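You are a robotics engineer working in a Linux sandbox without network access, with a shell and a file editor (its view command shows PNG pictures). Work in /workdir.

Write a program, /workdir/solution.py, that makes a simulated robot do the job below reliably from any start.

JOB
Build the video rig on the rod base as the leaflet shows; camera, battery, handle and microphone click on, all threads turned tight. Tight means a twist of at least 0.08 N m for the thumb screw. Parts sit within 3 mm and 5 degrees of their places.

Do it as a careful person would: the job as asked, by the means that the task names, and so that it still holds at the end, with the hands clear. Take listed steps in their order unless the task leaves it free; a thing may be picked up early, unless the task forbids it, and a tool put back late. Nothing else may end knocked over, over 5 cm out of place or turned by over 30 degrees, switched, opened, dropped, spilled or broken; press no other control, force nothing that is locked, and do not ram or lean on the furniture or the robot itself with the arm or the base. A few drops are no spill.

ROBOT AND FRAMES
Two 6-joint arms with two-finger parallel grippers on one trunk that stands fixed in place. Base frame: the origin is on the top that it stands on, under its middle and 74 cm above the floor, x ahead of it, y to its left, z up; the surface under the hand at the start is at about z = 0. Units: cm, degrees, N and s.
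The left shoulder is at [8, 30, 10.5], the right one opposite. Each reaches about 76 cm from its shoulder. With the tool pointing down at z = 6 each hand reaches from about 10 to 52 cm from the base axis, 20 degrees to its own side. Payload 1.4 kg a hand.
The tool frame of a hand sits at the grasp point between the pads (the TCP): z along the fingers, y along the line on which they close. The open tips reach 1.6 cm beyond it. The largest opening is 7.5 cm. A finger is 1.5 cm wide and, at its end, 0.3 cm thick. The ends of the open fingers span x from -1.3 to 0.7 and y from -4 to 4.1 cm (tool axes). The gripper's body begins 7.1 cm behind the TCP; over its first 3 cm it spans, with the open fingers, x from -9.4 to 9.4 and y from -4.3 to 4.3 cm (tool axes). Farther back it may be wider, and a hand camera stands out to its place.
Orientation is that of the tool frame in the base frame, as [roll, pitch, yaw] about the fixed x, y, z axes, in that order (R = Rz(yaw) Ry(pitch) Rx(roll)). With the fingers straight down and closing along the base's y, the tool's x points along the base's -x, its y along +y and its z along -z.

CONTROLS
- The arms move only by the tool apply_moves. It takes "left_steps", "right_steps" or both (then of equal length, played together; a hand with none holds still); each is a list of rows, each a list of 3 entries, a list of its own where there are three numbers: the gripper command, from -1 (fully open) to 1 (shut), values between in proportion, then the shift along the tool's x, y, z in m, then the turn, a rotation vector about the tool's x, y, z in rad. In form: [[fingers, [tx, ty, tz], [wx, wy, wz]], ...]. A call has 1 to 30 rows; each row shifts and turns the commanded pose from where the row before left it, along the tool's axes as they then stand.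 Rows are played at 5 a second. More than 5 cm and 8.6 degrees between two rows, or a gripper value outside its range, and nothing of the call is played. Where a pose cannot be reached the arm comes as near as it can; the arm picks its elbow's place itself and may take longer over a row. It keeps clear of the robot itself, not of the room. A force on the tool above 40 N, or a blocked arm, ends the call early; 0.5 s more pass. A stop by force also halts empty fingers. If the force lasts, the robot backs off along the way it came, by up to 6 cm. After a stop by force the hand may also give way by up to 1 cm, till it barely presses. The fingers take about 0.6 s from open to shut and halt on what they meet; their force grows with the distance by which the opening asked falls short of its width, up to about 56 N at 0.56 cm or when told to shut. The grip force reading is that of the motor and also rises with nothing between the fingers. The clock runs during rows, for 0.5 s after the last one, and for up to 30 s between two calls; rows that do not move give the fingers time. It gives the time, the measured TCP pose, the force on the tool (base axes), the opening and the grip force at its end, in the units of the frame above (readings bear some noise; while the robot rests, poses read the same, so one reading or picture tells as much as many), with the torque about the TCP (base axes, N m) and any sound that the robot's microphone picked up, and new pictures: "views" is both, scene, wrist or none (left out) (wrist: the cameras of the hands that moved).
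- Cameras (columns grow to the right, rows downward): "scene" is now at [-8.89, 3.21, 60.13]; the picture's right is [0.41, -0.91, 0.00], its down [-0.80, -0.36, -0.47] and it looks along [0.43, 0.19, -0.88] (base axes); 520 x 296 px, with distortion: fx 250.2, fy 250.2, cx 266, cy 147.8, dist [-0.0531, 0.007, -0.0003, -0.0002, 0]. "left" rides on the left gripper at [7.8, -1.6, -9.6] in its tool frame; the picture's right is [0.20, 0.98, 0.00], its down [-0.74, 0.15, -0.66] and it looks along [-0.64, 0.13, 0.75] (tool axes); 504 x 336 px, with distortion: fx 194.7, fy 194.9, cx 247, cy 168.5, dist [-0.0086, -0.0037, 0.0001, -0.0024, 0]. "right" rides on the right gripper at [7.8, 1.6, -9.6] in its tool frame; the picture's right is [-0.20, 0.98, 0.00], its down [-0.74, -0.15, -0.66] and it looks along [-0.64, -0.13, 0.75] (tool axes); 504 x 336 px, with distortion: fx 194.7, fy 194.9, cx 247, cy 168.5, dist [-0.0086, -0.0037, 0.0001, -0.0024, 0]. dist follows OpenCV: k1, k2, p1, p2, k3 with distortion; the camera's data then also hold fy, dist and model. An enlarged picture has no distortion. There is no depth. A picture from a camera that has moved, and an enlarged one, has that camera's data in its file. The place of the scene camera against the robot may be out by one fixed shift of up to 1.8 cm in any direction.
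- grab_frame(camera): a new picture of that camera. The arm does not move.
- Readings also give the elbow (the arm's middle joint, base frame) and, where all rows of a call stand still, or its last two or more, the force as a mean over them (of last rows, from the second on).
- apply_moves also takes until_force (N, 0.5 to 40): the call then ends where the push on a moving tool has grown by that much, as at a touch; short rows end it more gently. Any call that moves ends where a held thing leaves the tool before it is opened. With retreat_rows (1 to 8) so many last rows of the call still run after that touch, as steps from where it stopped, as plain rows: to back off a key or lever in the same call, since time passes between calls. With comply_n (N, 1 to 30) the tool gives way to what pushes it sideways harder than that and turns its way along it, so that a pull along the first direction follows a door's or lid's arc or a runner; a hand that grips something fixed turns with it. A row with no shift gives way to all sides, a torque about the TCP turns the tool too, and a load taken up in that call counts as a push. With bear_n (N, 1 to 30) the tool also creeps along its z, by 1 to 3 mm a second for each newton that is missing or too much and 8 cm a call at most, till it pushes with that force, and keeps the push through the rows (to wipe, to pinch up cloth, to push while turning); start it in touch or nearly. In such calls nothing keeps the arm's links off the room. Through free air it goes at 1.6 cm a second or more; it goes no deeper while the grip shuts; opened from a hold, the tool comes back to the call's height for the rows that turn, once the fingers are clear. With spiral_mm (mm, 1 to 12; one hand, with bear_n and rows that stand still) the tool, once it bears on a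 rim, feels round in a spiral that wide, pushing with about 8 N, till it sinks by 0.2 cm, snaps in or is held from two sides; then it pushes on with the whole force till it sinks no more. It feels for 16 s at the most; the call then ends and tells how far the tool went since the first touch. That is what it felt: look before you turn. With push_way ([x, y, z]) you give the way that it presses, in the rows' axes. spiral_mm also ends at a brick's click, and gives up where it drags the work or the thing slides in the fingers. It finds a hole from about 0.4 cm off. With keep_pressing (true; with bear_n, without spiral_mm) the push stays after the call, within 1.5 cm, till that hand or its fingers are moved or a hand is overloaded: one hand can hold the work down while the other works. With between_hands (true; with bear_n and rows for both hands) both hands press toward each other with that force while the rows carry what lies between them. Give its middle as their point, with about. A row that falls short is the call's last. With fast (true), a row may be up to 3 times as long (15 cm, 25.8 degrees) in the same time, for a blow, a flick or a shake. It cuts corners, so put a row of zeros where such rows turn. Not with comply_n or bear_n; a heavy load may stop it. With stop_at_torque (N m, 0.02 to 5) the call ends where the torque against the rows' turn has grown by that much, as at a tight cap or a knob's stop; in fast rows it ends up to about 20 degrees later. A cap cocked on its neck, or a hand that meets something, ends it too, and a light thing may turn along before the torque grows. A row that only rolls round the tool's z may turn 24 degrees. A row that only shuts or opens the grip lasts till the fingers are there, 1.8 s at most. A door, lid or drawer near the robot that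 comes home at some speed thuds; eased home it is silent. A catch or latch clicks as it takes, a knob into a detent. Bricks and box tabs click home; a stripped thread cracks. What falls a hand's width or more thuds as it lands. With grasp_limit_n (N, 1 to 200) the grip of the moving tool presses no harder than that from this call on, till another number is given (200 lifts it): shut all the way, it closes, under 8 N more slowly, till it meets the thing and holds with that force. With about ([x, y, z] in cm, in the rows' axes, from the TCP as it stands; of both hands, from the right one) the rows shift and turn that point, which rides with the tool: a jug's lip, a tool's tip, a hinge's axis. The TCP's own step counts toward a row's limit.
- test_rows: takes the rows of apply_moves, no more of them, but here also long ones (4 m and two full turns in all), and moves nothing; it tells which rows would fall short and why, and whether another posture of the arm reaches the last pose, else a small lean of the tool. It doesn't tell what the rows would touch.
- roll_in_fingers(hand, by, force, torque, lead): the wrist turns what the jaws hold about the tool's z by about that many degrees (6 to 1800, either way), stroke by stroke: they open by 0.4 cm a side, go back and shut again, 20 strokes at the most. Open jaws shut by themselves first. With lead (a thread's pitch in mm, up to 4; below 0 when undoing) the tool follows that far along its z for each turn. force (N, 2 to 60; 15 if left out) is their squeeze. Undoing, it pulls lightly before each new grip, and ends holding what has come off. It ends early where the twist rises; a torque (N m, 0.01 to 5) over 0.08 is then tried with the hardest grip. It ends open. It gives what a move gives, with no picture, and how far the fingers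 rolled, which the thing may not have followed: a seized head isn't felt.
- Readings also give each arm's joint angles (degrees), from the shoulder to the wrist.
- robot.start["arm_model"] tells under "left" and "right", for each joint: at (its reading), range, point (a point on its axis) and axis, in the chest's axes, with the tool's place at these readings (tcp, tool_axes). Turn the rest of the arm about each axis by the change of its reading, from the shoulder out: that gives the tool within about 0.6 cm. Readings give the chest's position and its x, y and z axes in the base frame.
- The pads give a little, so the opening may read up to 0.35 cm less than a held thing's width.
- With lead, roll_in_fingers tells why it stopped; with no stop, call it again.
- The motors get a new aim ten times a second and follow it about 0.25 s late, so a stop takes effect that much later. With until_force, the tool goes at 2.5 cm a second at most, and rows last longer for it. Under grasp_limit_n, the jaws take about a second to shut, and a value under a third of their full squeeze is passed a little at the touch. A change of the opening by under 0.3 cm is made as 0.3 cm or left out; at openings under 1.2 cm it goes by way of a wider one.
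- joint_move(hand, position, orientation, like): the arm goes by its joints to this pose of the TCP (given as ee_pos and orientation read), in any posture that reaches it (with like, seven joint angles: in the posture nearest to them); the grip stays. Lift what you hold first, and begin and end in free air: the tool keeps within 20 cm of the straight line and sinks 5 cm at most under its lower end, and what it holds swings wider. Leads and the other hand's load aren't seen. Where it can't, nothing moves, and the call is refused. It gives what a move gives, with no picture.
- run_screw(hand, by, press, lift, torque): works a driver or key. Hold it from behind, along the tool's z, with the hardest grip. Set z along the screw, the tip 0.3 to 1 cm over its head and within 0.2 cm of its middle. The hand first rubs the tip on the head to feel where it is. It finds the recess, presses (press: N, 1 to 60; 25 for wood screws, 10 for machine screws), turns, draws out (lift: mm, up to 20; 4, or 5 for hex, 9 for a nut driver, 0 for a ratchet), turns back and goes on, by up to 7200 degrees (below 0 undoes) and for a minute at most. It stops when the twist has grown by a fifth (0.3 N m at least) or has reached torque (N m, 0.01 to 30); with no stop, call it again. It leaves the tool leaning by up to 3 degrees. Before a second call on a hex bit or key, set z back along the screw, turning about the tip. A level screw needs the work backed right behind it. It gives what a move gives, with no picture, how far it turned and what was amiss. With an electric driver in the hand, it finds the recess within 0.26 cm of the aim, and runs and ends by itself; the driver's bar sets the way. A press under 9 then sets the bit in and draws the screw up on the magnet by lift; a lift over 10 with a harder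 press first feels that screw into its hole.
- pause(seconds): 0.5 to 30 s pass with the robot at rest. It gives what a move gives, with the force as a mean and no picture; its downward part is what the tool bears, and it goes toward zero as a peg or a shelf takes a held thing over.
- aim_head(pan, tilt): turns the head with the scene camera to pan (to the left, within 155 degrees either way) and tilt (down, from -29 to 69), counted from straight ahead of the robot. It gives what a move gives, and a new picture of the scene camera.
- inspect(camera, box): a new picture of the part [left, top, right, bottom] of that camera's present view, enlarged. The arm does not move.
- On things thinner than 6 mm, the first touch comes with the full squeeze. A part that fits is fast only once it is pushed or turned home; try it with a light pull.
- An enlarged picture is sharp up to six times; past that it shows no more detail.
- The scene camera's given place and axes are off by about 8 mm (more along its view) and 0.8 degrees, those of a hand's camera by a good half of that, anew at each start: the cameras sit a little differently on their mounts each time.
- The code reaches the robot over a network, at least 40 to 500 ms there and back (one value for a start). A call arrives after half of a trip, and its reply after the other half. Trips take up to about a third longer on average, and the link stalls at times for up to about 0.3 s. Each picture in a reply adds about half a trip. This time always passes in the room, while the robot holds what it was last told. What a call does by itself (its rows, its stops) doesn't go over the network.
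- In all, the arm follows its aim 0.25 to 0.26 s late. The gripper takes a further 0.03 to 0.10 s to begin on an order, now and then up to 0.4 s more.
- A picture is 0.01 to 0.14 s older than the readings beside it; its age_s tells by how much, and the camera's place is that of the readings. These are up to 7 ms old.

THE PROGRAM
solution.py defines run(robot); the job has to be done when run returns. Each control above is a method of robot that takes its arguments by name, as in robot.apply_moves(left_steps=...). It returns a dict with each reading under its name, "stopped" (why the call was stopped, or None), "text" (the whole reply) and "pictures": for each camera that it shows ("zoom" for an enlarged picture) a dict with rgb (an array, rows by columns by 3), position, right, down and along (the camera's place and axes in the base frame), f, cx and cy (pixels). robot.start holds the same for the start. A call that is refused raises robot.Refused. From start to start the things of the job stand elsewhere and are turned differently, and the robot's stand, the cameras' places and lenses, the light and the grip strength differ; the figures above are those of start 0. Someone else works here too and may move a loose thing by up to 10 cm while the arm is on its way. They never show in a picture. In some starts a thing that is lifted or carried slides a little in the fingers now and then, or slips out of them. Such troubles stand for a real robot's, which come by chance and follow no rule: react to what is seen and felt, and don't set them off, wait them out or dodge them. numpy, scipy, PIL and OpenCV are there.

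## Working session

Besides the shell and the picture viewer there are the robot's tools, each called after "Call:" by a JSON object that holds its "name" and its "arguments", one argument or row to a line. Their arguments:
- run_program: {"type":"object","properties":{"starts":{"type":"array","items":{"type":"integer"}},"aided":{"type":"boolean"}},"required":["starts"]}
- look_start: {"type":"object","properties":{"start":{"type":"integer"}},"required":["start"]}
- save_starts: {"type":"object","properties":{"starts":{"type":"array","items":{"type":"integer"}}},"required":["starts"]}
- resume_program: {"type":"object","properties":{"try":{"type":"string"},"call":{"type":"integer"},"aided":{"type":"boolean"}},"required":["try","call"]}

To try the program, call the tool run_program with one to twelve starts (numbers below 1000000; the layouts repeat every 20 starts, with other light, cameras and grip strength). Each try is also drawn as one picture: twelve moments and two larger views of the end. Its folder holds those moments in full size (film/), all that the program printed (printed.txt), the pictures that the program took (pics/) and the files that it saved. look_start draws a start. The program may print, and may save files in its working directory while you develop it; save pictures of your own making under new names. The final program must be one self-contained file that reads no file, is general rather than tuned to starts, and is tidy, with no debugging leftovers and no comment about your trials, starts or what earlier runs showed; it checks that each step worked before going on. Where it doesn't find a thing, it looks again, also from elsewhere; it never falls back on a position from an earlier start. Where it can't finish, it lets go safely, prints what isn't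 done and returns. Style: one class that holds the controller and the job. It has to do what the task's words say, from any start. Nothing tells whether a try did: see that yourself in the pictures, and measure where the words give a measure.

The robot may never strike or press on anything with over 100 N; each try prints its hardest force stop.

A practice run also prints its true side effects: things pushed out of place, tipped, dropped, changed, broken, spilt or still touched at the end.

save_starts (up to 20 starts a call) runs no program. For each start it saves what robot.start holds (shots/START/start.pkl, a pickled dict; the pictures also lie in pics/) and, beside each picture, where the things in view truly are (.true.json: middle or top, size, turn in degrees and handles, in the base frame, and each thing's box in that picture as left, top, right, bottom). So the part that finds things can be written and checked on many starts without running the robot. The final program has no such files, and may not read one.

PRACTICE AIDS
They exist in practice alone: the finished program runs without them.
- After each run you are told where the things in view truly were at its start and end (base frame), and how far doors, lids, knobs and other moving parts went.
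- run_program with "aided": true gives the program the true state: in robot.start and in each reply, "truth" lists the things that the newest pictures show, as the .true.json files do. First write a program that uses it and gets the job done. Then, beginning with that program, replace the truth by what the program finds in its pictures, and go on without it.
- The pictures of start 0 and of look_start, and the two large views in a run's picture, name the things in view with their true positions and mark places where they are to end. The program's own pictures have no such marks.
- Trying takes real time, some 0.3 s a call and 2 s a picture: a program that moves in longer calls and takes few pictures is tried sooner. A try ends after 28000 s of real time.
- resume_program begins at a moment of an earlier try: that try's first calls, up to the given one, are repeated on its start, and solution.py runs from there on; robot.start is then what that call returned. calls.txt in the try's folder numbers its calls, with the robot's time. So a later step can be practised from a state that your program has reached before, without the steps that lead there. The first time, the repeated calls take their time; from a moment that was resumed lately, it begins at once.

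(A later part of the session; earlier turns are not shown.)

```bash
cd /workdir; cat src/e_move.py src/f_plan.py
```

```text
    # ------------------------------------------------------------ moving

    def obstacles(self, skip=()):
        fixed = [(self.stand, self.values["stand"]), (self.keep_out, np.eye(4)), (self.furniture, np.eye(4))]
        return fixed + [(kind.model, self.pose(name)) for name, kind in self.parts.items() if name not in skip]

    def room(self, hand, joints, opening, skip=(), load=None, cap=1.0, other_arm=True):
        """The least room around an arm, its hand and the points of its load, for each posture."""
        arm, arm_radii, tools = arm_balls(hand, joints)
        arm, tools = carry(self.values["stand"], arm), self.values["stand"] @ tools @ self.values[hand]
        middles, radii = hand_balls(hand, opening)
        points, radii = carry(tools, middles), radii + 0.12 * np.minimum(radii, 3)
        if load is not None:
            points, radii = np.concatenate([points, carry(tools, load)], 1), np.r_[radii, np.zeros(len(load))]
        coarse = (radii > 1) | (np.arange(len(radii)) % 8 == 0)
        between = np.linalg.norm(points[:, coarse, None] - arm[:, None, :10], axis=3)
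        least = (between - radii[coarse, None] - arm_radii[:10]).min((1, 2))
        points = np.concatenate([points, arm[:, 3:]], 1)
        radii = np.broadcast_to(np.r_[radii, arm_radii[3:] + 0.3], points.shape[:2])
        room = np.minimum(points[..., 2] - radii - floor_height(points) - self.headroom, cap)
        if other_arm:
            others, other_radii = self.balls(other_hand(hand))
            near = cdist(points.reshape(-1, 3), others[other_radii > 3]).min(1).reshape(room.shape) < 20
            room[near] = np.minimum(room[near], (cdist(points[near], others) - other_radii).min(1) - radii[near])
        for model, pose in self.obstacles([*skip, self.held(hand)] if other_arm else skip):
            near = np.sum((points - carry(pose, model.middle[None])[0]) ** 2, 2) < (model.radius + radii + cap) ** 2
            room[near] = np.minimum(room[near], gaps(model, carry(inverse(pose), points[near]), radii[near], cap))
        return np.minimum(room.min(1), least)

    def load(self, hand):
        name = self.held(hand)
        return None if name is None else carry(self.values[name], self.parts[name].hull)

    def route(self, hand, goal):
        """Postures that lead to a goal clear of everything; away from both ends the room has to widen."""
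        ends, load, burden = np.array([self.joints(hand), goal]), self.load(hand), self.burden(hand)
        end_tools = skeleton(hand, ends)[2]
        lifted = np.vstack([solve_arm(hand, shifted(end_tools @ frame(-back * Z), up * Z))
                            for back, up in ((0, 3), (2.5, 0), (5, 0), (9, 0), (0, 7), (4, 4), (0, 12))]).clip(LOWER, UPPER)

        def room(joints):
            return self.room(hand, joints, self.opening(hand), (), load, self.margin + 0.1)
        allowed = np.minimum(0.7 * room(ends), room(ends) - 0.05)
        least_leeway = min(leeway_under(hand, ends, *burden).min(), -5) - 1
        for widening, count, scatter in ((0.12, 250, 0.2), (0.05, 400, 0.35), (0.02, 600, 0.5)):
            def free(joints):
                distance, angle = apart(skeleton(hand, joints)[2][:, None], end_tools)
                wanted = np.minimum((allowed + widening * (distance + angle / 8)).min(1), self.margin)
                return (room(joints) >= wanted) & (leeway_under(hand, joints, *burden) > least_leeway)
            blend, height = self.rng.uniform(-0.15, 1.15, (count, 1)).clip(0, 1), self.rng.uniform(0, 1.2, (count, 1))
            nodes = ends[0] + blend * (ends[1] - ends[0])
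            nodes = np.vstack([nodes + height * (raised(nodes) - nodes), np.repeat(lifted, count // 50, 0)])
            nodes = np.vstack([lifted, raised(ends), nodes + scatter * self.rng.standard_normal(nodes.shape)]).clip(LOWER, UPPER)
            path = shortest_way(np.vstack([ends, nodes[free(nodes)]]), free)
            if path is not None:
                return path
        raise RuntimeError(f"no clear way for the {hand} arm")

    def rows(self, hand, path, lags):
        """Rows that aim the motors by some lags beyond true postures, and the motors' last aim."""
        motors, burden = path - self.values[hand + " arm"], self.burden(hand)
        aims = (motors - sag(hand, motors, *burden) - torques(hand, motors, *burden) / STIFFNESS
                + lags + BACKLASH * np.clip(2 * lags / FRICTION_LAG, -1, 1))
        tools = skeleton(hand, np.vstack([self.aims[hand], aims]))[2]
        steps = to_twist(inverse(tools[:-1]) @ tools[1:])
        return [[self.grip[hand], (step[:3] / 100).tolist(), step[3:].tolist()] for step in steps], aims[-1]

    def play(self, orders, **options):
        """Play each hand's rows and keep track of the motors' aims; tells whether a twist ended them."""
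        steps = {hand + "_steps": rows for hand, (rows, _) in orders.items()}
        stopped = self.note(self.robot.apply_moves(**steps, **options))["stopped"]
        for hand, (_, aim) in orders.items():
            self.aims[hand] = self.motors[hand] if stopped else aim
        if stopped and "torque grew" not in stopped:
            raise RuntimeError(f"a move was stopped: {stopped}")
        return bool(stopped)

    def relax(self, *hands, beyond=0.0):
        """Take the aims back to where the arms are, so that they carry their burdens and no longer push."""
        most = max(np.abs(self.lag(hand)).sum() for hand in hands)
        shares = np.linspace(1, 0, min(int(most / 0.04) + 3, 31))[1:, None]
        if most > beyond:
            self.play({hand: self.rows(hand, self.joints(hand) + 0 * shares, shares * self.lag(hand)) for hand in hands})

    def assume_lag(self, hand, lags):
        self.aims[hand] = self.aims[hand] + lags - self.lag(hand)

    def drive(self, hand, path):
        """Go through postures in free air, where each joint that runs trails by its friction."""
        self.relax(hand, beyond=0.06)
        for piece in np.array_split(path, -(-len(path) // 30)):
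            before, anchor, lags = self.motors[hand], self.joints(hand), [self.lag(hand).clip(-FRICTION_LAG, FRICTION_LAG)]
            for joints in piece:
                moving = np.abs(joints - anchor) > np.radians(0.03)
                lags.append(np.where(moving, np.sign(joints - anchor) * FRICTION_LAG, lags[-1]))
                anchor = np.where(moving, joints, anchor)
            self.play({hand: self.rows(hand, piece, np.array(lags[1:]))})
            if self.held(hand) and self.opening(hand) < EMPTY:
                raise RuntimeError(f"the {self.held(hand)} has slipped out of the fingers")
            ran = np.abs(self.motors[hand] - before) > np.radians(0.15)
            self.assume_lag(hand, np.where(ran, lags[-1], self.lag(hand).clip(-1.5 * FRICTION_LAG, 1.5 * FRICTION_LAG)))

    def shake(self, hand, path, strength=2.5, fading=9):
        """Go through postures with a tremble that frees the joints of friction and fades at the end."""
        self.relax(hand, beyond=0.06)
        points, axes, tool = skeleton(hand, path[-1])
        signs = np.array(list(itertools.product((1, -1), repeat=6))) * FRICTION_LAG
        pattern = signs[np.linalg.norm(signs @ np.cross(axes, tool[:3, 3] + 2 * tool[:3, 2] - points), axis=1)[:32].argmin()]
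        path = np.vstack([path] + fading * [path[-1]])
        left = np.arange(len(path))[::-1]
        lags = strength * np.outer(np.minimum(left / fading, 1) * (-1) ** left, pattern)
        for piece in np.array_split(np.arange(len(path)), -(-len(path) // 30)):
            self.play({hand: self.rows(hand, path[piece], lags[piece])})

    def glide(self, hand, postures):
        """Go through postures by the joints, easing in and out of each leg."""
        path = []
        for a, b in zip(postures, postures[1:]):
            tools = skeleton(hand, np.linspace(a, b, 21))[2]
            distance, angle = apart(tools[:-1], tools[1:])
            shares = np.linspace(0, 1, int(20 * 1.5 * max(distance.max() / 4, angle.max() / 7)) + 3)[1:, None]
            path += list(a + (3 * shares ** 2 - 2 * shares ** 3) * (b - a))
        self.drive(hand, np.array(path))

    def travel(self, hand, joints):
        """Go to a posture through free air, with the other arm out of the way."""
        self.park(other_hand(hand))
        self.glide(hand, self.route(hand, joints))

    def idle(self, hand):
        """Whether a hand is empty but still out over the work."""
        return self.held(hand) is None and np.abs(self.joints(hand) - parked(hand)).max() > 0.2

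    def park(self, *hands):
        for hand in filter(self.idle, hands):
            self.glide(hand, self.route(hand, parked(hand)))

    def line(self, hand, tool, step, lean=0.0):
        """Postures along the straight way to a pose of the tool."""
        now = self.pose(hand)
        distance, angle = apart(now, tool)
        shares = np.sin(np.linspace(0, np.pi / 2, int(1.5 * max(distance, angle / 4) / step) + 3)[1:, None])
        path = self.joints_for(hand, now @ from_twist(shares * to_twist(inverse(now) @ tool)), lean)
        if leeway(path).min() < -4:
            raise RuntimeError(f"out of the {hand} arm's reach")
        return path

    def slide(self, hand, tool, step=0.8, lean=0.0):
        self.drive(hand, self.line(hand, tool, step, lean))

    def within_reach(self, hand, tool, lean):
        return self.values["stand"] @ skeleton(hand, self.joints_for(hand, tool, lean))[2] @ self.values[hand]

    def settle(self, hand, tool, tolerance, points=np.zeros((1, 3)), loose=np.zeros(3)):
        """Shake the arm in free air till these points of the tool are in place, less exactly along one way."""
        if max(np.divide(apart(self.pose(hand), tool), (1.5, 3))) > 1:
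            self.slide(hand, tool)
        for attempt in range(5):
            self.shake(hand, self.joints_for(hand, tool[None]))
            self.assume_lag(hand, 0.4 * self.lag(hand).clip(-FRICTION_LAG, FRICTION_LAG))
            errors = carry(self.pose(hand), points) - carry(tool, points)
            if np.linalg.norm(errors - 0.7 * np.outer(errors @ loose, loose), axis=1).max() < tolerance + 0.015 * attempt:
                break

    def set_fingers(self, hand, opening, **options):
        self.grip[hand] = float(np.clip(1 - 2 * opening / WIDEST, -1, 1))
        self.play({hand: ([[self.grip[hand], [0, 0, 0], [0, 0, 0]]], self.aims[hand])}, **options)

    def obscured(self, hand, point, eyes):
        """Which lines of sight to a point the other arm or a thing blocks."""
        spots = (point + np.linspace(0.08, 0.8, 14)[:, None, None] * (eyes - point)).reshape(-1, 3)
        middles, radii = self.balls(other_hand(hand))
        room = [gaps(model, carry(inverse(pose), spots), np.zeros(len(spots)), 1) for model, pose in self.obstacles()
                if np.linalg.norm(carry(pose, model.middle[None]) - point) > 1]
        return (np.min(room + [(cdist(spots, middles) - radii).min(1)], 0).reshape(14, -1) < 0.3).any(0)

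    def peer(self, hand, point, reach, used, across=np.zeros(3)):
        """Bring a hand's camera to a new posture that sees a point from this far, best at right angles to some way."""
        self.park(other_hand(hand))
        yaw, lean, side = np.radians(corners(np.arange(-180, 180, 15), np.arange(-45, 76, 15), (-45, -25, 0, 25, 45))).T
        tools = frame(axes=turn(2, yaw) @ turn(1, np.pi - lean) @ turn(0, side))
        mount = self.values[hand + " camera"]
        gaze = unit(mount[:3, 2] - 0.3 * mount[:3, 1])
        tools[:, :3, 3] = point - tools[:, :3, :3] @ (mount[:3, 3] + reach * gaze)
        joints = self.joints_for(hand, tools)
        gazes, joints = tools[leeway(joints) > 3, :3, :3] @ gaze, joints[leeway(joints) > 3]
        if not len(joints):
            return False
        costs = 4 * np.linalg.norm(gazes + Z, axis=1) + 10 * np.abs(gazes @ across) + 8 * self.obscured(hand, point, point - reach * gazes)
        costs += 0.3 * np.linalg.norm(joints - self.joints(hand), axis=1)
        for other in used:
            costs += 6 * np.exp(-np.linalg.norm(joints - other, axis=1))
        for index in np.argsort(costs):
            if self.room(hand, joints[index:index + 1], self.opening(hand), (), self.load(hand), 5.0) > self.margin + 0.5:
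                self.travel(hand, joints[index])
                used.append(joints[index])
                return True
        return False

    def calibrate(self, hand):
        """Learn the arm's errors from looks at the rod base in different postures."""
        used, seen = [], 0
        for point, reach in (((2, 6), 30), ((0, 0), 25), ((6, 8), 23), ((0, -3), 23), ((0, 5), 22), ((3, 3), 28), ((5, 0), 26), ((0, 0), 32)):
            if not self.peer(hand, np.r_[point, 5] + 3 * SIDE[hand] * Y, reach, used):
                continue
            view = self.take(hand)
            if self.observe(view, "bench", 0.55, 1 if seen else 4):
                seen += 1
                self.observe(view, hand, 0.6, 2)
                self.learn_board(view)
                if seen == 5:
                    return
        if seen < 2:
            raise RuntimeError(f"the {hand} hand's camera did not find the rod base")

    # ------------------------------------------------------------ planning

    def price(self, kind, place, grasps):
        """What each hand, spin and grasp costs at a place, going by the arms' reach and the room over the table."""
        tools = place.pose @ kind.spins[:, None] @ grasps.poses
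        place.reach, place.room = np.full((2, 2) + tools.shape[:2], np.inf)
        place.checked = False
        for side, hand in enumerate(HANDS):
            spins, which = np.nonzero(tools[..., 2, 2] < place.steepness)
            left = np.full(len(spins), np.inf)
            for back, way, lean in ((0, 0, place.lean), (APPROACH, 0, 2 * place.lean), (0, 1, 2 * place.lean)):
                at = shifted(tools[spins, which] @ frame(-back * Z), way * place.way)
                middles = carry(inverse(grasps.poses[which]), kind.model.middle[None])[:, 0]
                left = np.minimum(left, leeway_under(hand, self.joints_for(hand, at, lean), middles, 0 if back else kind.weight))
                spins, which, left = spins[left > 0], which[left > 0], left[left > 0]
            short = -leeway(self.joints_for(hand, tools[spins, which])).clip(max=0)
            middles, radii = hand_balls(hand, kind.opening(grasps.widths[which]))
            points = carry(tools[spins, which], middles)
            place.room[side, spins, which] = np.min(points[..., 2] - radii - floor_height(points), 1, initial=0.5)
            place.reach[side, spins, which] = 3 / (left + 3) + 0.5 * (1 + tools[spins, which, 2, 2]) + 0.15 * short + place.cost

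    def check_room(self, name, place, grasps, skip):
        """Measure how close the arm comes to all other things at a place."""
        place.checked = True
        for side, hand in enumerate(HANDS):
            spins, which = np.nonzero(np.isfinite(place_costs(place)[side]))
            for first in range(0, len(spins), 60):
                some = spins[first:first + 60], which[first:first + 60]
                tools, widths = place.pose @ self.parts[name].spins[some[0]] @ grasps.poses[some[1]], grasps.widths[some[1]]
                poses = [tools @ frame(-back * APPROACH * Z) for back in (0, 0.4, 1)]
                poses += [shifted(tools, share * place.way) for share in (0.5, 1)]
                openings = np.concatenate(3 * [self.parts[name].opening(widths)] + 2 * [widths])
                room = self.room(hand, self.joints_for(hand, np.vstack(poses), 2 * place.lean), openings, [name, *skip], None, 0.5, False)
                place.room[side][some] = room.reshape(5, -1).min(0)

    def crowding(self, kind, pose, obstacles, cap):
        """The room between a part at a pose and each obstacle, up to a cap."""
        points = carry(pose, kind.hull)
        return np.array([gaps(model, carry(inverse(at), points), np.zeros(len(points)), cap).min()
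                         if np.linalg.norm(carry(at, model.middle[None]) - points[0]) < model.radius + 2 * kind.model.radius + cap
                         else cap for model, at in obstacles])

    def free_places(self, name, final=False):
        """Places on the board and the table, away from the rig, to set a part down; at worst the way it is held."""
        kind, obstacles = self.parts[name], self.obstacles([name]) + [(self.building_room, self.pose("base"))]
        spots = corners(np.arange(-17, 19, 1.5), np.arange(-33, 47, 1.5), 0)
        radius = min(kind.model.radius, 4.5)
        spots = spots[floor_height(spots, 0.6 * radius + 1) == floor_height(spots, -0.6 * radius - 1)]
        room = np.min([gaps(model, carry(inverse(pose), spots + 1.5 * Z), np.zeros(len(spots)), 12) for model, pose in obstacles], 0)
        if final:
            room[np.linalg.norm(spots - self.pose(name)[:3, 3], axis=1) < 8] = 0
        rests, places = [(down, kind.unsteady * (down @ Z < -0.9)) for down in kind.rests], []
        if self.parents[name] in HANDS:
            rests.append((self.values[name][2, :3], 12.0))
        while room.max() > radius + 1 and len(places) < 300:
            spot = spots[room.argmax()]
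            room[np.linalg.norm(spots - spot, axis=1) < 8] = 0
            for (down, cost), yaw in itertools.product(rests, np.radians(np.arange(0, 360, 30))):
                axes = turn(2, yaw) @ Rotation.align_vectors([-Z], [down])[0].as_matrix()
                position = (spot - axes @ kind.model.middle) * [1, 1, 0] + (floor_height(spot) - lowest(kind.model, axes)) * Z
                points = carry(frame(position, axes), kind.hull)
                low = points[points[:, 2] < floor_height(spot) + 1.1]
                level = all((floor_height(low, rim) == floor_height(spot)).all() for rim in (0.7, -0.7))
                if level and self.crowding(kind, frame(position, axes), obstacles, 1.5).min() >= 1.5:
                    places.append(make_place(frame(position, axes), final=final, cost=cost + 1.5 * (floor_height(spot) == 0)))
        return places

    def seats(self, name):
        """The part's holders that are free."""
        return [make_place(seat, Z, SEAT_DEPTHS[PARTS[name]]) for seat in SEATS.get(PARTS[name], [])
                if self.crowding(self.parts[name], seat, self.obstacles([name])[3:], 0.5).min(initial=1) >= 0.5]

    def plan(self, name, goals, skip=()):
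        """The cheapest moves that bring a part to one of its goals, with a new grasp on the way where needed."""
        kind, holder = self.parts[name], self.parents[name]
        grasps = SimpleNamespace(poses=kind.grasps, widths=kind.widths, costs=kind.costs + self.mishaps.get(name, 0), pairs={})
        if holder in HANDS:
            grasps.poses = np.vstack([kind.grasps, inverse(self.values[name])[None]])
            grasps.widths, grasps.costs = np.r_[kind.widths, self.opening(holder)], np.r_[grasps.costs, 9]
        start = make_place(self.pose(name), Z, 2.0, lean=8)
        self.price(kind, start, grasps)
        if holder in HANDS:
            start.reach[:], start.room[:], start.checked = np.inf, 0.5, True
            start.reach[HANDS.index(holder), 0, -1] = -9
        places, best = [start], None
        for more in (lambda: goals + self.seats(name), lambda: self.free_places(name)):
            for place in more():
                self.price(kind, place, grasps)
                places.append(place)
            best = self.cheapest(name, places, grasps, skip)
            if best and best[-1].total < REGRASP * (min(len(best), 2) + 2) or np.isinf(place_costs(start)).all():
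                break
        return best

    def cheapest(self, name, places, grasps, skip):
        """The best chain of moves from the first place to a final one; room is checked only where it leads.

        The graph's nodes are the places and then the holds: each grasp in the left hand, then in the right.
        """
        spins, count, size = self.parts[name].spins, len(places), len(grasps.poses)
        final = np.flatnonzero([place.final for place in places])
        costs = np.array([place_costs(place).min(1).ravel() for place in places])
        taking = np.tile(grasps.costs, 2) + REGRASP
        while len(final):
            at, hold = np.nonzero(np.isfinite(costs))
            back = at > 0
            graph = csr_matrix((np.r_[costs[at, hold] + taking[hold], costs[at, hold][back]],
                                (np.r_[at, count + hold[back]], np.r_[count + hold, at[back]])), (count + 2 * size,) * 2)
            so_far, before = dijkstra(graph, indices=0, return_predecessors=True)
            to_go, after, _ = dijkstra(graph.T, indices=final, return_predecessors=True, min_only=True)
            passing = self.best_handover(name, grasps, so_far[count:], (to_go[count:] + taking), to_go[0])
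            if passing is None and np.isinf(to_go[0]):
                break
            chain = [0] if passing is None else [count + passing.giving, count + passing.taking]
            while before[chain[0]] >= 0:
                chain.insert(0, before[chain[0]])
            while after[chain[-1]] >= 0:
                chain.append(after[chain[-1]])
            unchecked = [node for node in chain if node < count and not places[node].checked]
            for node in unchecked:
                self.check_room(name, places[node], grasps, skip)
                costs[node] = place_costs(places[node]).min(1).ravel()
            if unchecked:
                continue
            moves = []
            for origin, hold, end in zip(chain, chain[1:], chain[2:]):
                if hold >= count:
                    side, which = divmod(hold - count, size)
                    spin = [spins[place_costs(places[node])[side, :, which].argmin()] if node < count else passing.spin
                            for node in (origin, end)]
                    moves.append(SimpleNamespace(hand=HANDS[side], which=which, grasp=spin[0] @ grasps.poses[which],
                                                 width=grasps.widths[which], to=places[end] if end < count else None,
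                                                 turn=spin[1] @ inverse(spin[0]), total=passing.total if passing else to_go[0]))
            return moves
        return None

    def best_handover(self, name, grasps, so_far, to_go, bound):
        """The cheapest way to pass a part from hand to hand, if it beats a bound."""
        spins, size = self.parts[name].spins, len(grasps.poses)
        spins = spins[::max(1, len(spins) // 8)]
        offers = []
        for side in (0, 1):
            gives, takes = (first * size + np.argsort(costs[first * size:][:size])[:120]
                            for first, costs in ((side, so_far), (1 - side, to_go)))
            give, take, spin = (grid.ravel() for grid in np.meshgrid(gives, takes, np.arange(len(spins))))
            facing_each_other = np.einsum("ni,nij,nj->n", grasps.poses[give % size, :3, 2], spins[spin, :3, :3],
                                          grasps.poses[take % size, :3, 2])
            least = so_far[give] + to_go[take] + HANDOVER + 2 * self.fumbles.count(name) + 1.5 * (facing_each_other + 0.5).clip(0)
            offers.append(np.c_[least, give, take, spin][(facing_each_other < 0.5) & (least < bound)])
        offers, best = np.vstack(offers), None
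        for least, *key in offers[np.argsort(offers[:, 0])[:6000]]:
            if least > bound - 0.3:
                break
            give, take, spin = key = tuple(map(int, key))
            giver, a, b = HANDS[give // size], grasps.poses[give % size], spins[spin] @ grasps.poses[take % size]
            if key not in grasps.pairs:
                widths = grasps.widths[[give % size, take % size]]
                grasps.pairs[key] = [room_between(giver, (a, b), widths, self.parts[name].opening(widths)), None]
            room = grasps.pairs[key][0]
            total = least + 0.5 / min(room, 0.8) - 0.625 if room > 0.25 else np.inf
            if total < bound and grasps.pairs[key][1] is None:
                grasps.pairs[key][1] = self.meeting(name, giver, a, b) is not None
            if total < bound and grasps.pairs[key][1]:
                bound, best = total, SimpleNamespace(giving=give, taking=take, spin=spins[spin], total=total)
        return best

    def meeting(self, name, giver, giving, taking):
        """The giver's posture in which the other hand best comes at a part, given both grasps."""
        kind, hands = self.parts[name], (giver, other_hand(giver))
        rng = np.random.default_rng(0)
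        axes = Rotation.random(8000, rng).as_matrix()
        middles = carry(self.values["stand"], rng.uniform((17, -18, 15), (45, 18, 33), (len(axes), 3)))
        poses = frame(middles - axes @ kind.model.middle, axes)
        left, backs = np.full(len(poses), np.inf), frame(-np.outer((0, APPROACH, 2.2 * APPROACH), Z))
        for (back, weight), (hand, grasp) in itertools.product(zip(backs[::-1], (0, 0, kind.weight)), zip(hands, (giving, taking))):
            joints = self.joints_for(hand, poses @ grasp @ back)
            left = np.minimum(left, leeway_under(hand, joints, self.middle(name, inverse(grasp)), weight))
            poses, left = poses[left > 3], left[left > 3]
        costs = 20 / (left + 5) + 0.04 * carry(poses, kind.model.middle[None])[:, 0, 2]
        costs += sum(2 * (np.abs(self.joints_for(hand, poses @ grasp)[:, 0]) - 0.9).clip(0) for hand, grasp in zip(hands, (giving, taking)))
        for pose in poses[np.argsort(costs)[:25]]:
            joints = [self.joints_for(hand, pose @ grasp @ backs) for hand, grasp in zip(hands, (giving, taking))]
            if room_between_arms(hands, joints) > 2 and all(
                    self.room(hand, at, WIDEST, [name], carry(inverse(grasp), kind.hull), 3.5, False).min() >= 3.5
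                    for hand, at, grasp in zip(hands, joints, (giving, taking))):
                return joints[0][0]
        return None

    def in_the_way(self, name, goal):
        """The loose parts that a part would run into on its way to a goal."""
        others = [other for other in self.loose() if other != name]
        room = [self.crowding(self.parts[name], shifted(goal.pose, share * goal.way),
                              [(self.model(other), self.pose(other)) for other in others], 1.0) for share in (0, 0.5, 1.1)]
        return [other for other, least in zip(others, np.min(room, 0)) if least < 0.6]

    def neighbours(self, name, goal):
        """The loose parts that are near a part or its goal, the nearest first."""
        others = [other for other in self.loose() if other != name]
        room = np.min([self.crowding(self.parts[name], pose, [(self.model(other), self.pose(other)) for other in others], 10)
                       for pose in (self.pose(name), goal.pose, shifted(goal.pose, goal.way))], 0)
        return [others[index] for index in np.argsort(room) if room[index] < 10]
```

```bash
cd /workdir; cat src/g_hands.py
```

```text
    # ------------------------------------------------------------ taking and leaving

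    def regard(self, name, *cameras, carrier=None, least=0.6):
        """Look closely at a part and at what is around it; tells whether the part was seen."""
        views = [self.take(camera, self.outline_of(name, 2.0), 6.0 if camera == "scene" else 3.0) for camera in cameras]
        self.observe_bench(views)
        for other in {carrier, self.parents[name]} & set(PARTS) & set(self.parts):
            self.doubt(other, 0.02, 0.1)
            self.follow(views, other, SLIPS[:1])
        carried = self.parents[name] in HANDS and name not in self.entered
        return self.follow(views, name, SLIPS if carried else SLIPS[:2], least)

    def review(self, name, hand, carrier=None):
        """Look at a part and its place with a hand's camera and the head's; tells whether the part was seen."""
        self.observe_bench([self.take(hand)])
        return self.regard(name, hand, "scene", carrier=carrier)

    def confirm(self, name):
        """Look at a part with the free hands' cameras, from several sides if need be; tells whether it was seen."""
        middle, used = self.middle(name), []
        for hand in sorted(2 * HANDS, key=lambda hand: SIDE[hand] * (self.values["stand"][1, 3] - middle[1])):
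            if self.held(hand) is None and self.peer(hand, middle, 23, used) and self.regard(name, hand, "scene", least=0.7):
                return True
        self.park(*HANDS)
        return self.regard(name, "scene", least=0.75)

    def seize(self, name, move):
        """Close a hand on a part."""
        hand, kind = move.hand, self.parts[name]

        def tool(back):
            return self.pose(name) @ move.grasp @ frame(-back * Z)
        self.set_fingers(hand, kind.opening(move.width))
        self.travel(hand, self.joints_for(hand, tool(APPROACH), 16))
        for back in (2.0, 0.0):
            self.doubt(name, 0.1, 0.5)
            before = tool(0)
            if not self.regard(name, hand, *{self.parents[name]} & set(HANDS)) or max(np.divide(apart(before, tool(0)), (1.5, 20))) > 1:
                raise RuntimeError(f"the {name} is not where it was")
            self.slide(hand, self.within_reach(hand, tool(back), 8), 0.6, 16)
        self.settle(hand, self.within_reach(hand, tool(0), 8), 0.1)
        self.set_fingers(hand, 0, grasp_limit_n=200)
        if self.opening(hand) < EMPTY or abs(self.opening(hand) + 0.1 - move.width) > 0.3 + 0.05 * move.width:
            self.set_fingers(hand, kind.opening(move.width))
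            raise RuntimeError(f"the fingers did not close on the {name}")
        self.attach(name, hand)
        offset = to_twist(self.values[name] @ move.grasp) * [1, 0, 1, 0, 1, 0]
        self.add(name, hand, from_twist(offset) @ inverse(move.grasp), looseness(kind, np.eye(4), 0.12, 2.5))

    def pick(self, name, move):
        """Take a part from where it lies or from the other hand."""
        giver = self.parents[name]
        self.seize(name, move)
        if giver in HANDS:
            self.relax(*HANDS)
            self.set_fingers(giver, self.parts[name].opening(self.opening(giver) + 0.1))
            self.withdraw(giver)
        else:
            self.relax(move.hand)
            self.slide(move.hand, shifted(self.pose(move.hand), 3.5 * Z), 0.6, 16)
        self.doubt(name, 0.1, 1.5)
        self.regard(name, move.hand, giver if giver in HANDS else "scene")

    def withdraw(self, hand):
        self.slide(hand, self.pose(hand) @ frame(-APPROACH * Z), 0.8, 16)

    def hand_over(self, name, move):
        """Hold a part out and take it with the other hand."""
        giver = self.parents[name]
        self.travel(giver, self.meeting(name, giver, inverse(self.values[name]), move.grasp))
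        self.doubt(name, 0.15, 2.5)
        self.regard(name, giver, "scene")
        self.pick(name, move)

    def short_of(self, place, gap):
        """The pose of a part that is so many cm short of a place."""
        return self.pose(place.carrier) @ shifted(place.offset, gap * place.out)

    def gap(self, name, place):
        """How many cm a part is short of a place."""
        return (self.middle(name, self.relation(name, place.carrier)[0]) - self.middle(name, place.offset)) @ place.out

    def tool_at(self, name, place, gap, aside=np.zeros(3)):
        """The tool's pose that sets a held part straight before its place, which is near by."""
        if apart(self.pose(name), self.short_of(place, gap))[1] > 12:
            raise RuntimeError(f"the {name} has turned in the fingers")
        return shifted(self.short_of(place, gap), aside) @ inverse(self.values[name])

    def front(self, name, place):
        """The points of a part that go first into a place."""
        points = self.model(name).points
        ahead = points @ (place.out @ place.offset[:3, :3])
        return points[ahead < ahead.min() + 0.3]

    def line_up(self, name, place, gap, tolerance, aside=np.zeros(3)):
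        """Bring the front of a held part right before its opening."""
        self.settle(self.parents[name], self.tool_at(name, place, place.depth + gap, aside), tolerance,
                    carry(self.values[name], self.front(name, place)), place.out)

    def advance(self, name, place, gap, step, aside=np.zeros(3)):
        """Ease a held part toward its place, and give the gap that is left."""
        hand = self.parents[name]
        self.shake(hand, self.line(hand, self.tool_at(name, place, gap, aside), step), 1.4, 5)
        return self.gap(name, place)

    def present(self, name, place):
        """Carry a part to just before its place; tells whether it still lies in the fingers as planned."""
        hand, hold = self.parents[name], inverse(self.values[name])
        self.travel(hand, self.joints_for(hand, self.short_of(place, place.depth + 1.5) @ hold))
        self.doubt(name, 0.15, 2.5)
        self.review(name, hand, place.carrier)
        if max(np.divide(apart(hold, inverse(self.values[name])), (0.6, 6))) > 1:
            return False
        self.line_up(name, place, 0.7, 1.0)
        if not self.review(name, hand, place.carrier) and place.depth:
            raise RuntimeError(f"the {name} is not to be seen in the fingers")
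        return True

    def look_across(self, name, place):
        """Have the other hand's camera look at a part and its opening from the side."""
        hand = self.parents[name]
        point = carry(self.pose(name), self.front(name, place)).mean(0)
        if self.peer(other_hand(hand), point, 23, [], unit(point - self.pose(hand + " camera")[:3, 3])):
            self.observe_bench([self.take(other_hand(hand))])
            self.regard(name, other_hand(hand), hand, "scene", carrier=place.carrier)
            self.park(other_hand(hand))

    def enter(self, name, place):
        """Ease the front of a held part into its opening; where it catches, look again and try beside that."""
        hand, first = self.parents[name], unit(np.cross(place.out, X))
        for attempt, radius in enumerate(3 * [0] + 3 * [0.13] + 3 * [0.2]):
            angle = np.radians(120 * attempt + 60 * (attempt // 6))
            aside = radius * (np.cos(angle) * first + np.sin(angle) * np.cross(place.out, first))
            self.line_up(name, place, 0.35, 0.06, aside)
            if self.advance(name, place, place.depth - 0.65, 0.2, aside) < place.depth - min(0.3, place.depth / 4):
                return
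            self.relax(hand)
            self.doubt(name, 0.05, 1.5)
            self.review(name, hand, place.carrier)
            self.slide(hand, self.tool_at(name, place, place.depth + 0.5), 0.4)
            if attempt in (1, 4):
                self.doubt(name, 0.1, 1.0)
                self.look_across(name, place)
        raise RuntimeError(f"the {name} did not go in")

    def put(self, name, move):
        """Set a held part down at a place, or fit it there; tells whether it got so far."""
        self.relabel(name, move.turn)
        move.grasp = move.turn @ move.grasp
        if not self.present(name, move.to):
            return False
        if move.to.depth:
            self.enter(name, move.to)
        if move.to.step:
            self.entered[name] = move
        self.finish(name, move.to)
        self.leave(name, move)
        return True

    def finish(self, name, place, allowance=0.0):
        """Take a part that has entered its place the rest of the way."""
        kind = PARTS[name] if place.step else None
        if kind == "screw":
            return self.screw_in(name, place)
        if place.depth > 2:
            self.deepen(name, place)
        if kind in ("support", "hood"):
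            aim = allowance
            for _ in range(5):
                self.advance(name, place, aim, 0.4)
                self.doubt(name, 0.03, 0.3)
                self.regard(name, self.parents[name], "scene")
                if abs(self.gap(name, place) - allowance) < 0.07:
                    break
                aim = np.clip(aim - self.gap(name, place) + allowance, allowance - 1, allowance + 1)
        else:
            self.advance(name, place, -0.8 if kind == "rod" else -0.3 if place.depth else -0.45, 0.5)

    def deepen(self, name, place):
        """Feed a part in bit by bit; where it sticks, ease off and see how it lies."""
        hand = self.parents[name]
        if PARTS[name] in ("green", "orange"):
            self.set_fingers(hand, 0, grasp_limit_n=6)
        for _ in range(12):
            aim = max(self.gap(name, place) - 1.3, 0)
            if self.advance(name, place, aim, 0.4) > aim + 0.6:
                self.relax(hand)
                self.doubt(name, 0.1, 2.0)
                self.review(name, hand, place.carrier)
                self.advance(name, place, min(self.gap(name, place) + 0.5, place.depth - 0.6), 0.3)
            elif aim < 0.4:
                return
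        raise RuntimeError(f"the {name} sticks")

    def release(self, name, place):
        """Take it that a part now rests at a place, where it may have sunk in."""
        gap = min(self.gap(name, place), 0.2 if place.out[2] else np.inf)
        pose = shifted(place.offset, gap * place.out)
        play = (0.04 + 0.2 * place.out, 0.7) if place.depth > 2 else (0.15, 2.5)
        self.add(name, place.carrier, pose, looseness(self.parts[name], pose, *play))

    def leave(self, name, move):
        """Let go of a part at its place and see where it has come to rest."""
        hand = move.hand
        if self.held(hand):
            self.release(name, move.to)
            self.relax(hand)
            self.set_fingers(hand, 0, grasp_limit_n=3)
            self.set_fingers(hand, self.parts[name].opening(move.width))
        self.withdraw(hand)
        if not self.review(name, hand):
            raise RuntimeError(f"the {name} did not stay where it was put")
        if not move.to.depth:
            self.ground(name)

    # ------------------------------------------------------------ fastening

    def screw_in(self, name, place):
        """Run a thumb screw down stroke by stroke, then have its twist measured."""
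        hand, kind = self.parents[name], self.parts[name]
        turns = frame(axes=turn(2, np.radians(np.arange(0, 360, 7.5))) @ turn(1, np.pi))
        for stroke in range(30):
            seat = self.short_of(place, 0)[:3, 3]
            middle = seat * [1, 1, 0] + (self.pose(name)[2, 3] + 1.85) * Z
            postures = self.joints_for(hand, shifted(turns, middle))
            order = np.argsort(postures[:, 5])
            free = (leeway(postures[order]) > 3) & (self.room(hand, postures[order], 3.0, [name]) > 0.3)
            now = np.abs(postures[order, 5] - self.joints(hand)[5]).argmin()
            free[now] = True
            order = order[free & (np.cumsum(~free) == np.cumsum(~free)[now])][:30]
            self.drive(hand, postures[order][postures[order, 5] <= self.joints(hand)[5] + 0.07][::-1])
            self.set_fingers(hand, 0, grasp_limit_n=20)
            path = self.joints_for(hand, shifted(turns[order], middle - np.outer(np.linspace(0.1, 0.25, len(order)), Z)))
            rows = self.rows(hand, path, np.sign(np.gradient(path, axis=0)) * FRICTION_LAG)
            resisted = self.play({hand: rows}, stop_at_torque=0.1) or self.lag(hand)[5] > np.radians(1)
            if stroke == 0:
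                self.add(name, "base", shifted(place.offset, (middle - seat - 1.85) * Z), looseness(kind, np.eye(4), 0.05, 2))
            self.set_fingers(hand, 3.0)
            self.doubt(name, 0.1, 2.5)
            if not self.regard(name, hand):
                raise RuntimeError(f"the {name} is not in its hole")
            if self.gap(name, place) < (0.15 if resisted else 0) and self.tighten(hand, postures[order]):
                return self.tight.add(name)
        raise RuntimeError(f"the {name} did not come tight")

    def tighten(self, hand, postures):
        """Tells whether the twist rose well above what counts as tight."""
        now = np.abs(postures[:, 5] - self.joints(hand)[5]).argmin()
        self.drive(hand, postures[np.linspace(now, len(postures) // 3, abs(now - len(postures) // 3) + 1).astype(int)])
        self.settle(hand, self.values["stand"] @ skeleton(hand, postures[len(postures) // 3])[2] @ self.values[hand], 0.1)
        reply = self.note(self.robot.roll_in_fingers(hand=hand, by=120, force=15, torque=0.14, lead=0.8))
        self.aims[hand] = self.motors[hand]
        self.set_fingers(hand, 3.0, grasp_limit_n=200)
        return "rose to the torque" in (reply["stopped"] or "")

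    def pressing_pose(self, name, spot, opening, tried):
        """The hand and the tool's pose that press on a spot with the least bending of the arm."""
        yaw, lean, side = np.radians(corners(np.arange(-180, 180, 15), np.arange(-45, 46, 5), np.arange(-45, 46, 5))).T
        axes = turn(2, yaw) @ turn(1, np.pi - lean) @ turn(0, side)
        if opening:
            axes = axes[np.abs(axes[:, :, 1] @ self.pose(name)[:3, 0]) > 0.995]
        tools, offers = frame(spot - axes @ FINGERTIP, axes), []
        for hand in HANDS:
            joints, above = self.joints_for(hand, tools), self.joints_for(hand, shifted(tools, 2.5 * Z))
            lags = lags_for(hand, joints, 30)
            costs = np.degrees(np.abs(lags).max(1)) + 40 * (1 + axes[:, 2, 2])
            costs += 2 * np.linalg.norm(above - self.joints(hand), axis=1) + 30 * tried.count(hand)
            order = np.argsort(costs)
            order = order[np.min([leeway(at[order]) for at in (joints, above, joints + lags)], 0) > 0.5][:150]
            if len(order):
                clear = ((self.room(hand, joints[order], opening, [name], None, 1.0, False) > 0.6)
                         & (self.room(hand, self.joints_for(hand, shifted(tools[order], 0.4 * Z)), opening, (), None, 1.0, False) > 0.1))
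                offers += [(costs[index], hand, tools[index]) for index in order[clear][:1]]
        if not offers:
            raise RuntimeError(f"no way to press on the {name}")
        return min(offers, key=lambda offer: offer[0])[1:]

    def clicked(self, name):
        """Whether as many snaps have been heard as there are parts that click on, up to this one."""
        return self.snaps > list(PRESS_POINTS).index(name)

    def click(self, name, tried):
        """Press a part straight down with the fingertips, harder and harder, till it is heard to snap."""
        point, opening = PRESS_POINTS[name]
        hand, tool = self.pressing_pose(name, carry(self.pose(name), np.array([point]))[0], opening, tried)
        tried.append(hand)
        held_at = inverse(self.pose(name)) @ tool
        self.travel(hand, self.joints_for(hand, shifted(tool, 2.5 * Z)))
        self.set_fingers(hand, opening, grasp_limit_n=200)
        self.review(name, hand)
        tool = self.pose(name) @ held_at
        self.settle(hand, shifted(tool, 0.6 * Z), 0.1, FINGERTIP[None], Z)
        self.shake(hand, self.line(hand, shifted(tool, -0.8 * Z), 0.3), 1.4, 5)
        posture, touch, force = self.joints(hand), self.pose(hand), 4
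        while not self.clicked(name) and force < 34 and np.linalg.norm((self.pose(hand) - touch)[:2, 3]) < 1.0:
            self.push(hand, posture, np.r_[np.linspace(force, force + 5, 4), 2 * [force + 5]])
            force += 5
        self.push(hand, posture, np.linspace(force, 0, 8))
        self.slide(hand, shifted(self.pose(hand), 2.5 * Z), 0.6, 16)
        self.doubt(name, 0.15, 1.0)
        if not self.review(name, hand) and not self.clicked(name):
            raise RuntimeError(f"the {name} did not stay on its seat")

    def push(self, hand, posture, forces):
        lags = np.outer(forces, lags_for(hand, posture, 1))
        lags *= np.minimum(1, np.where(lags > 0, UPPER - posture, posture - LOWER).clip(0.01) / np.abs(lags).clip(1e-6)).min(1)[:, None]
        self.play({hand: self.rows(hand, np.array(len(forces) * [posture]), lags)})
```

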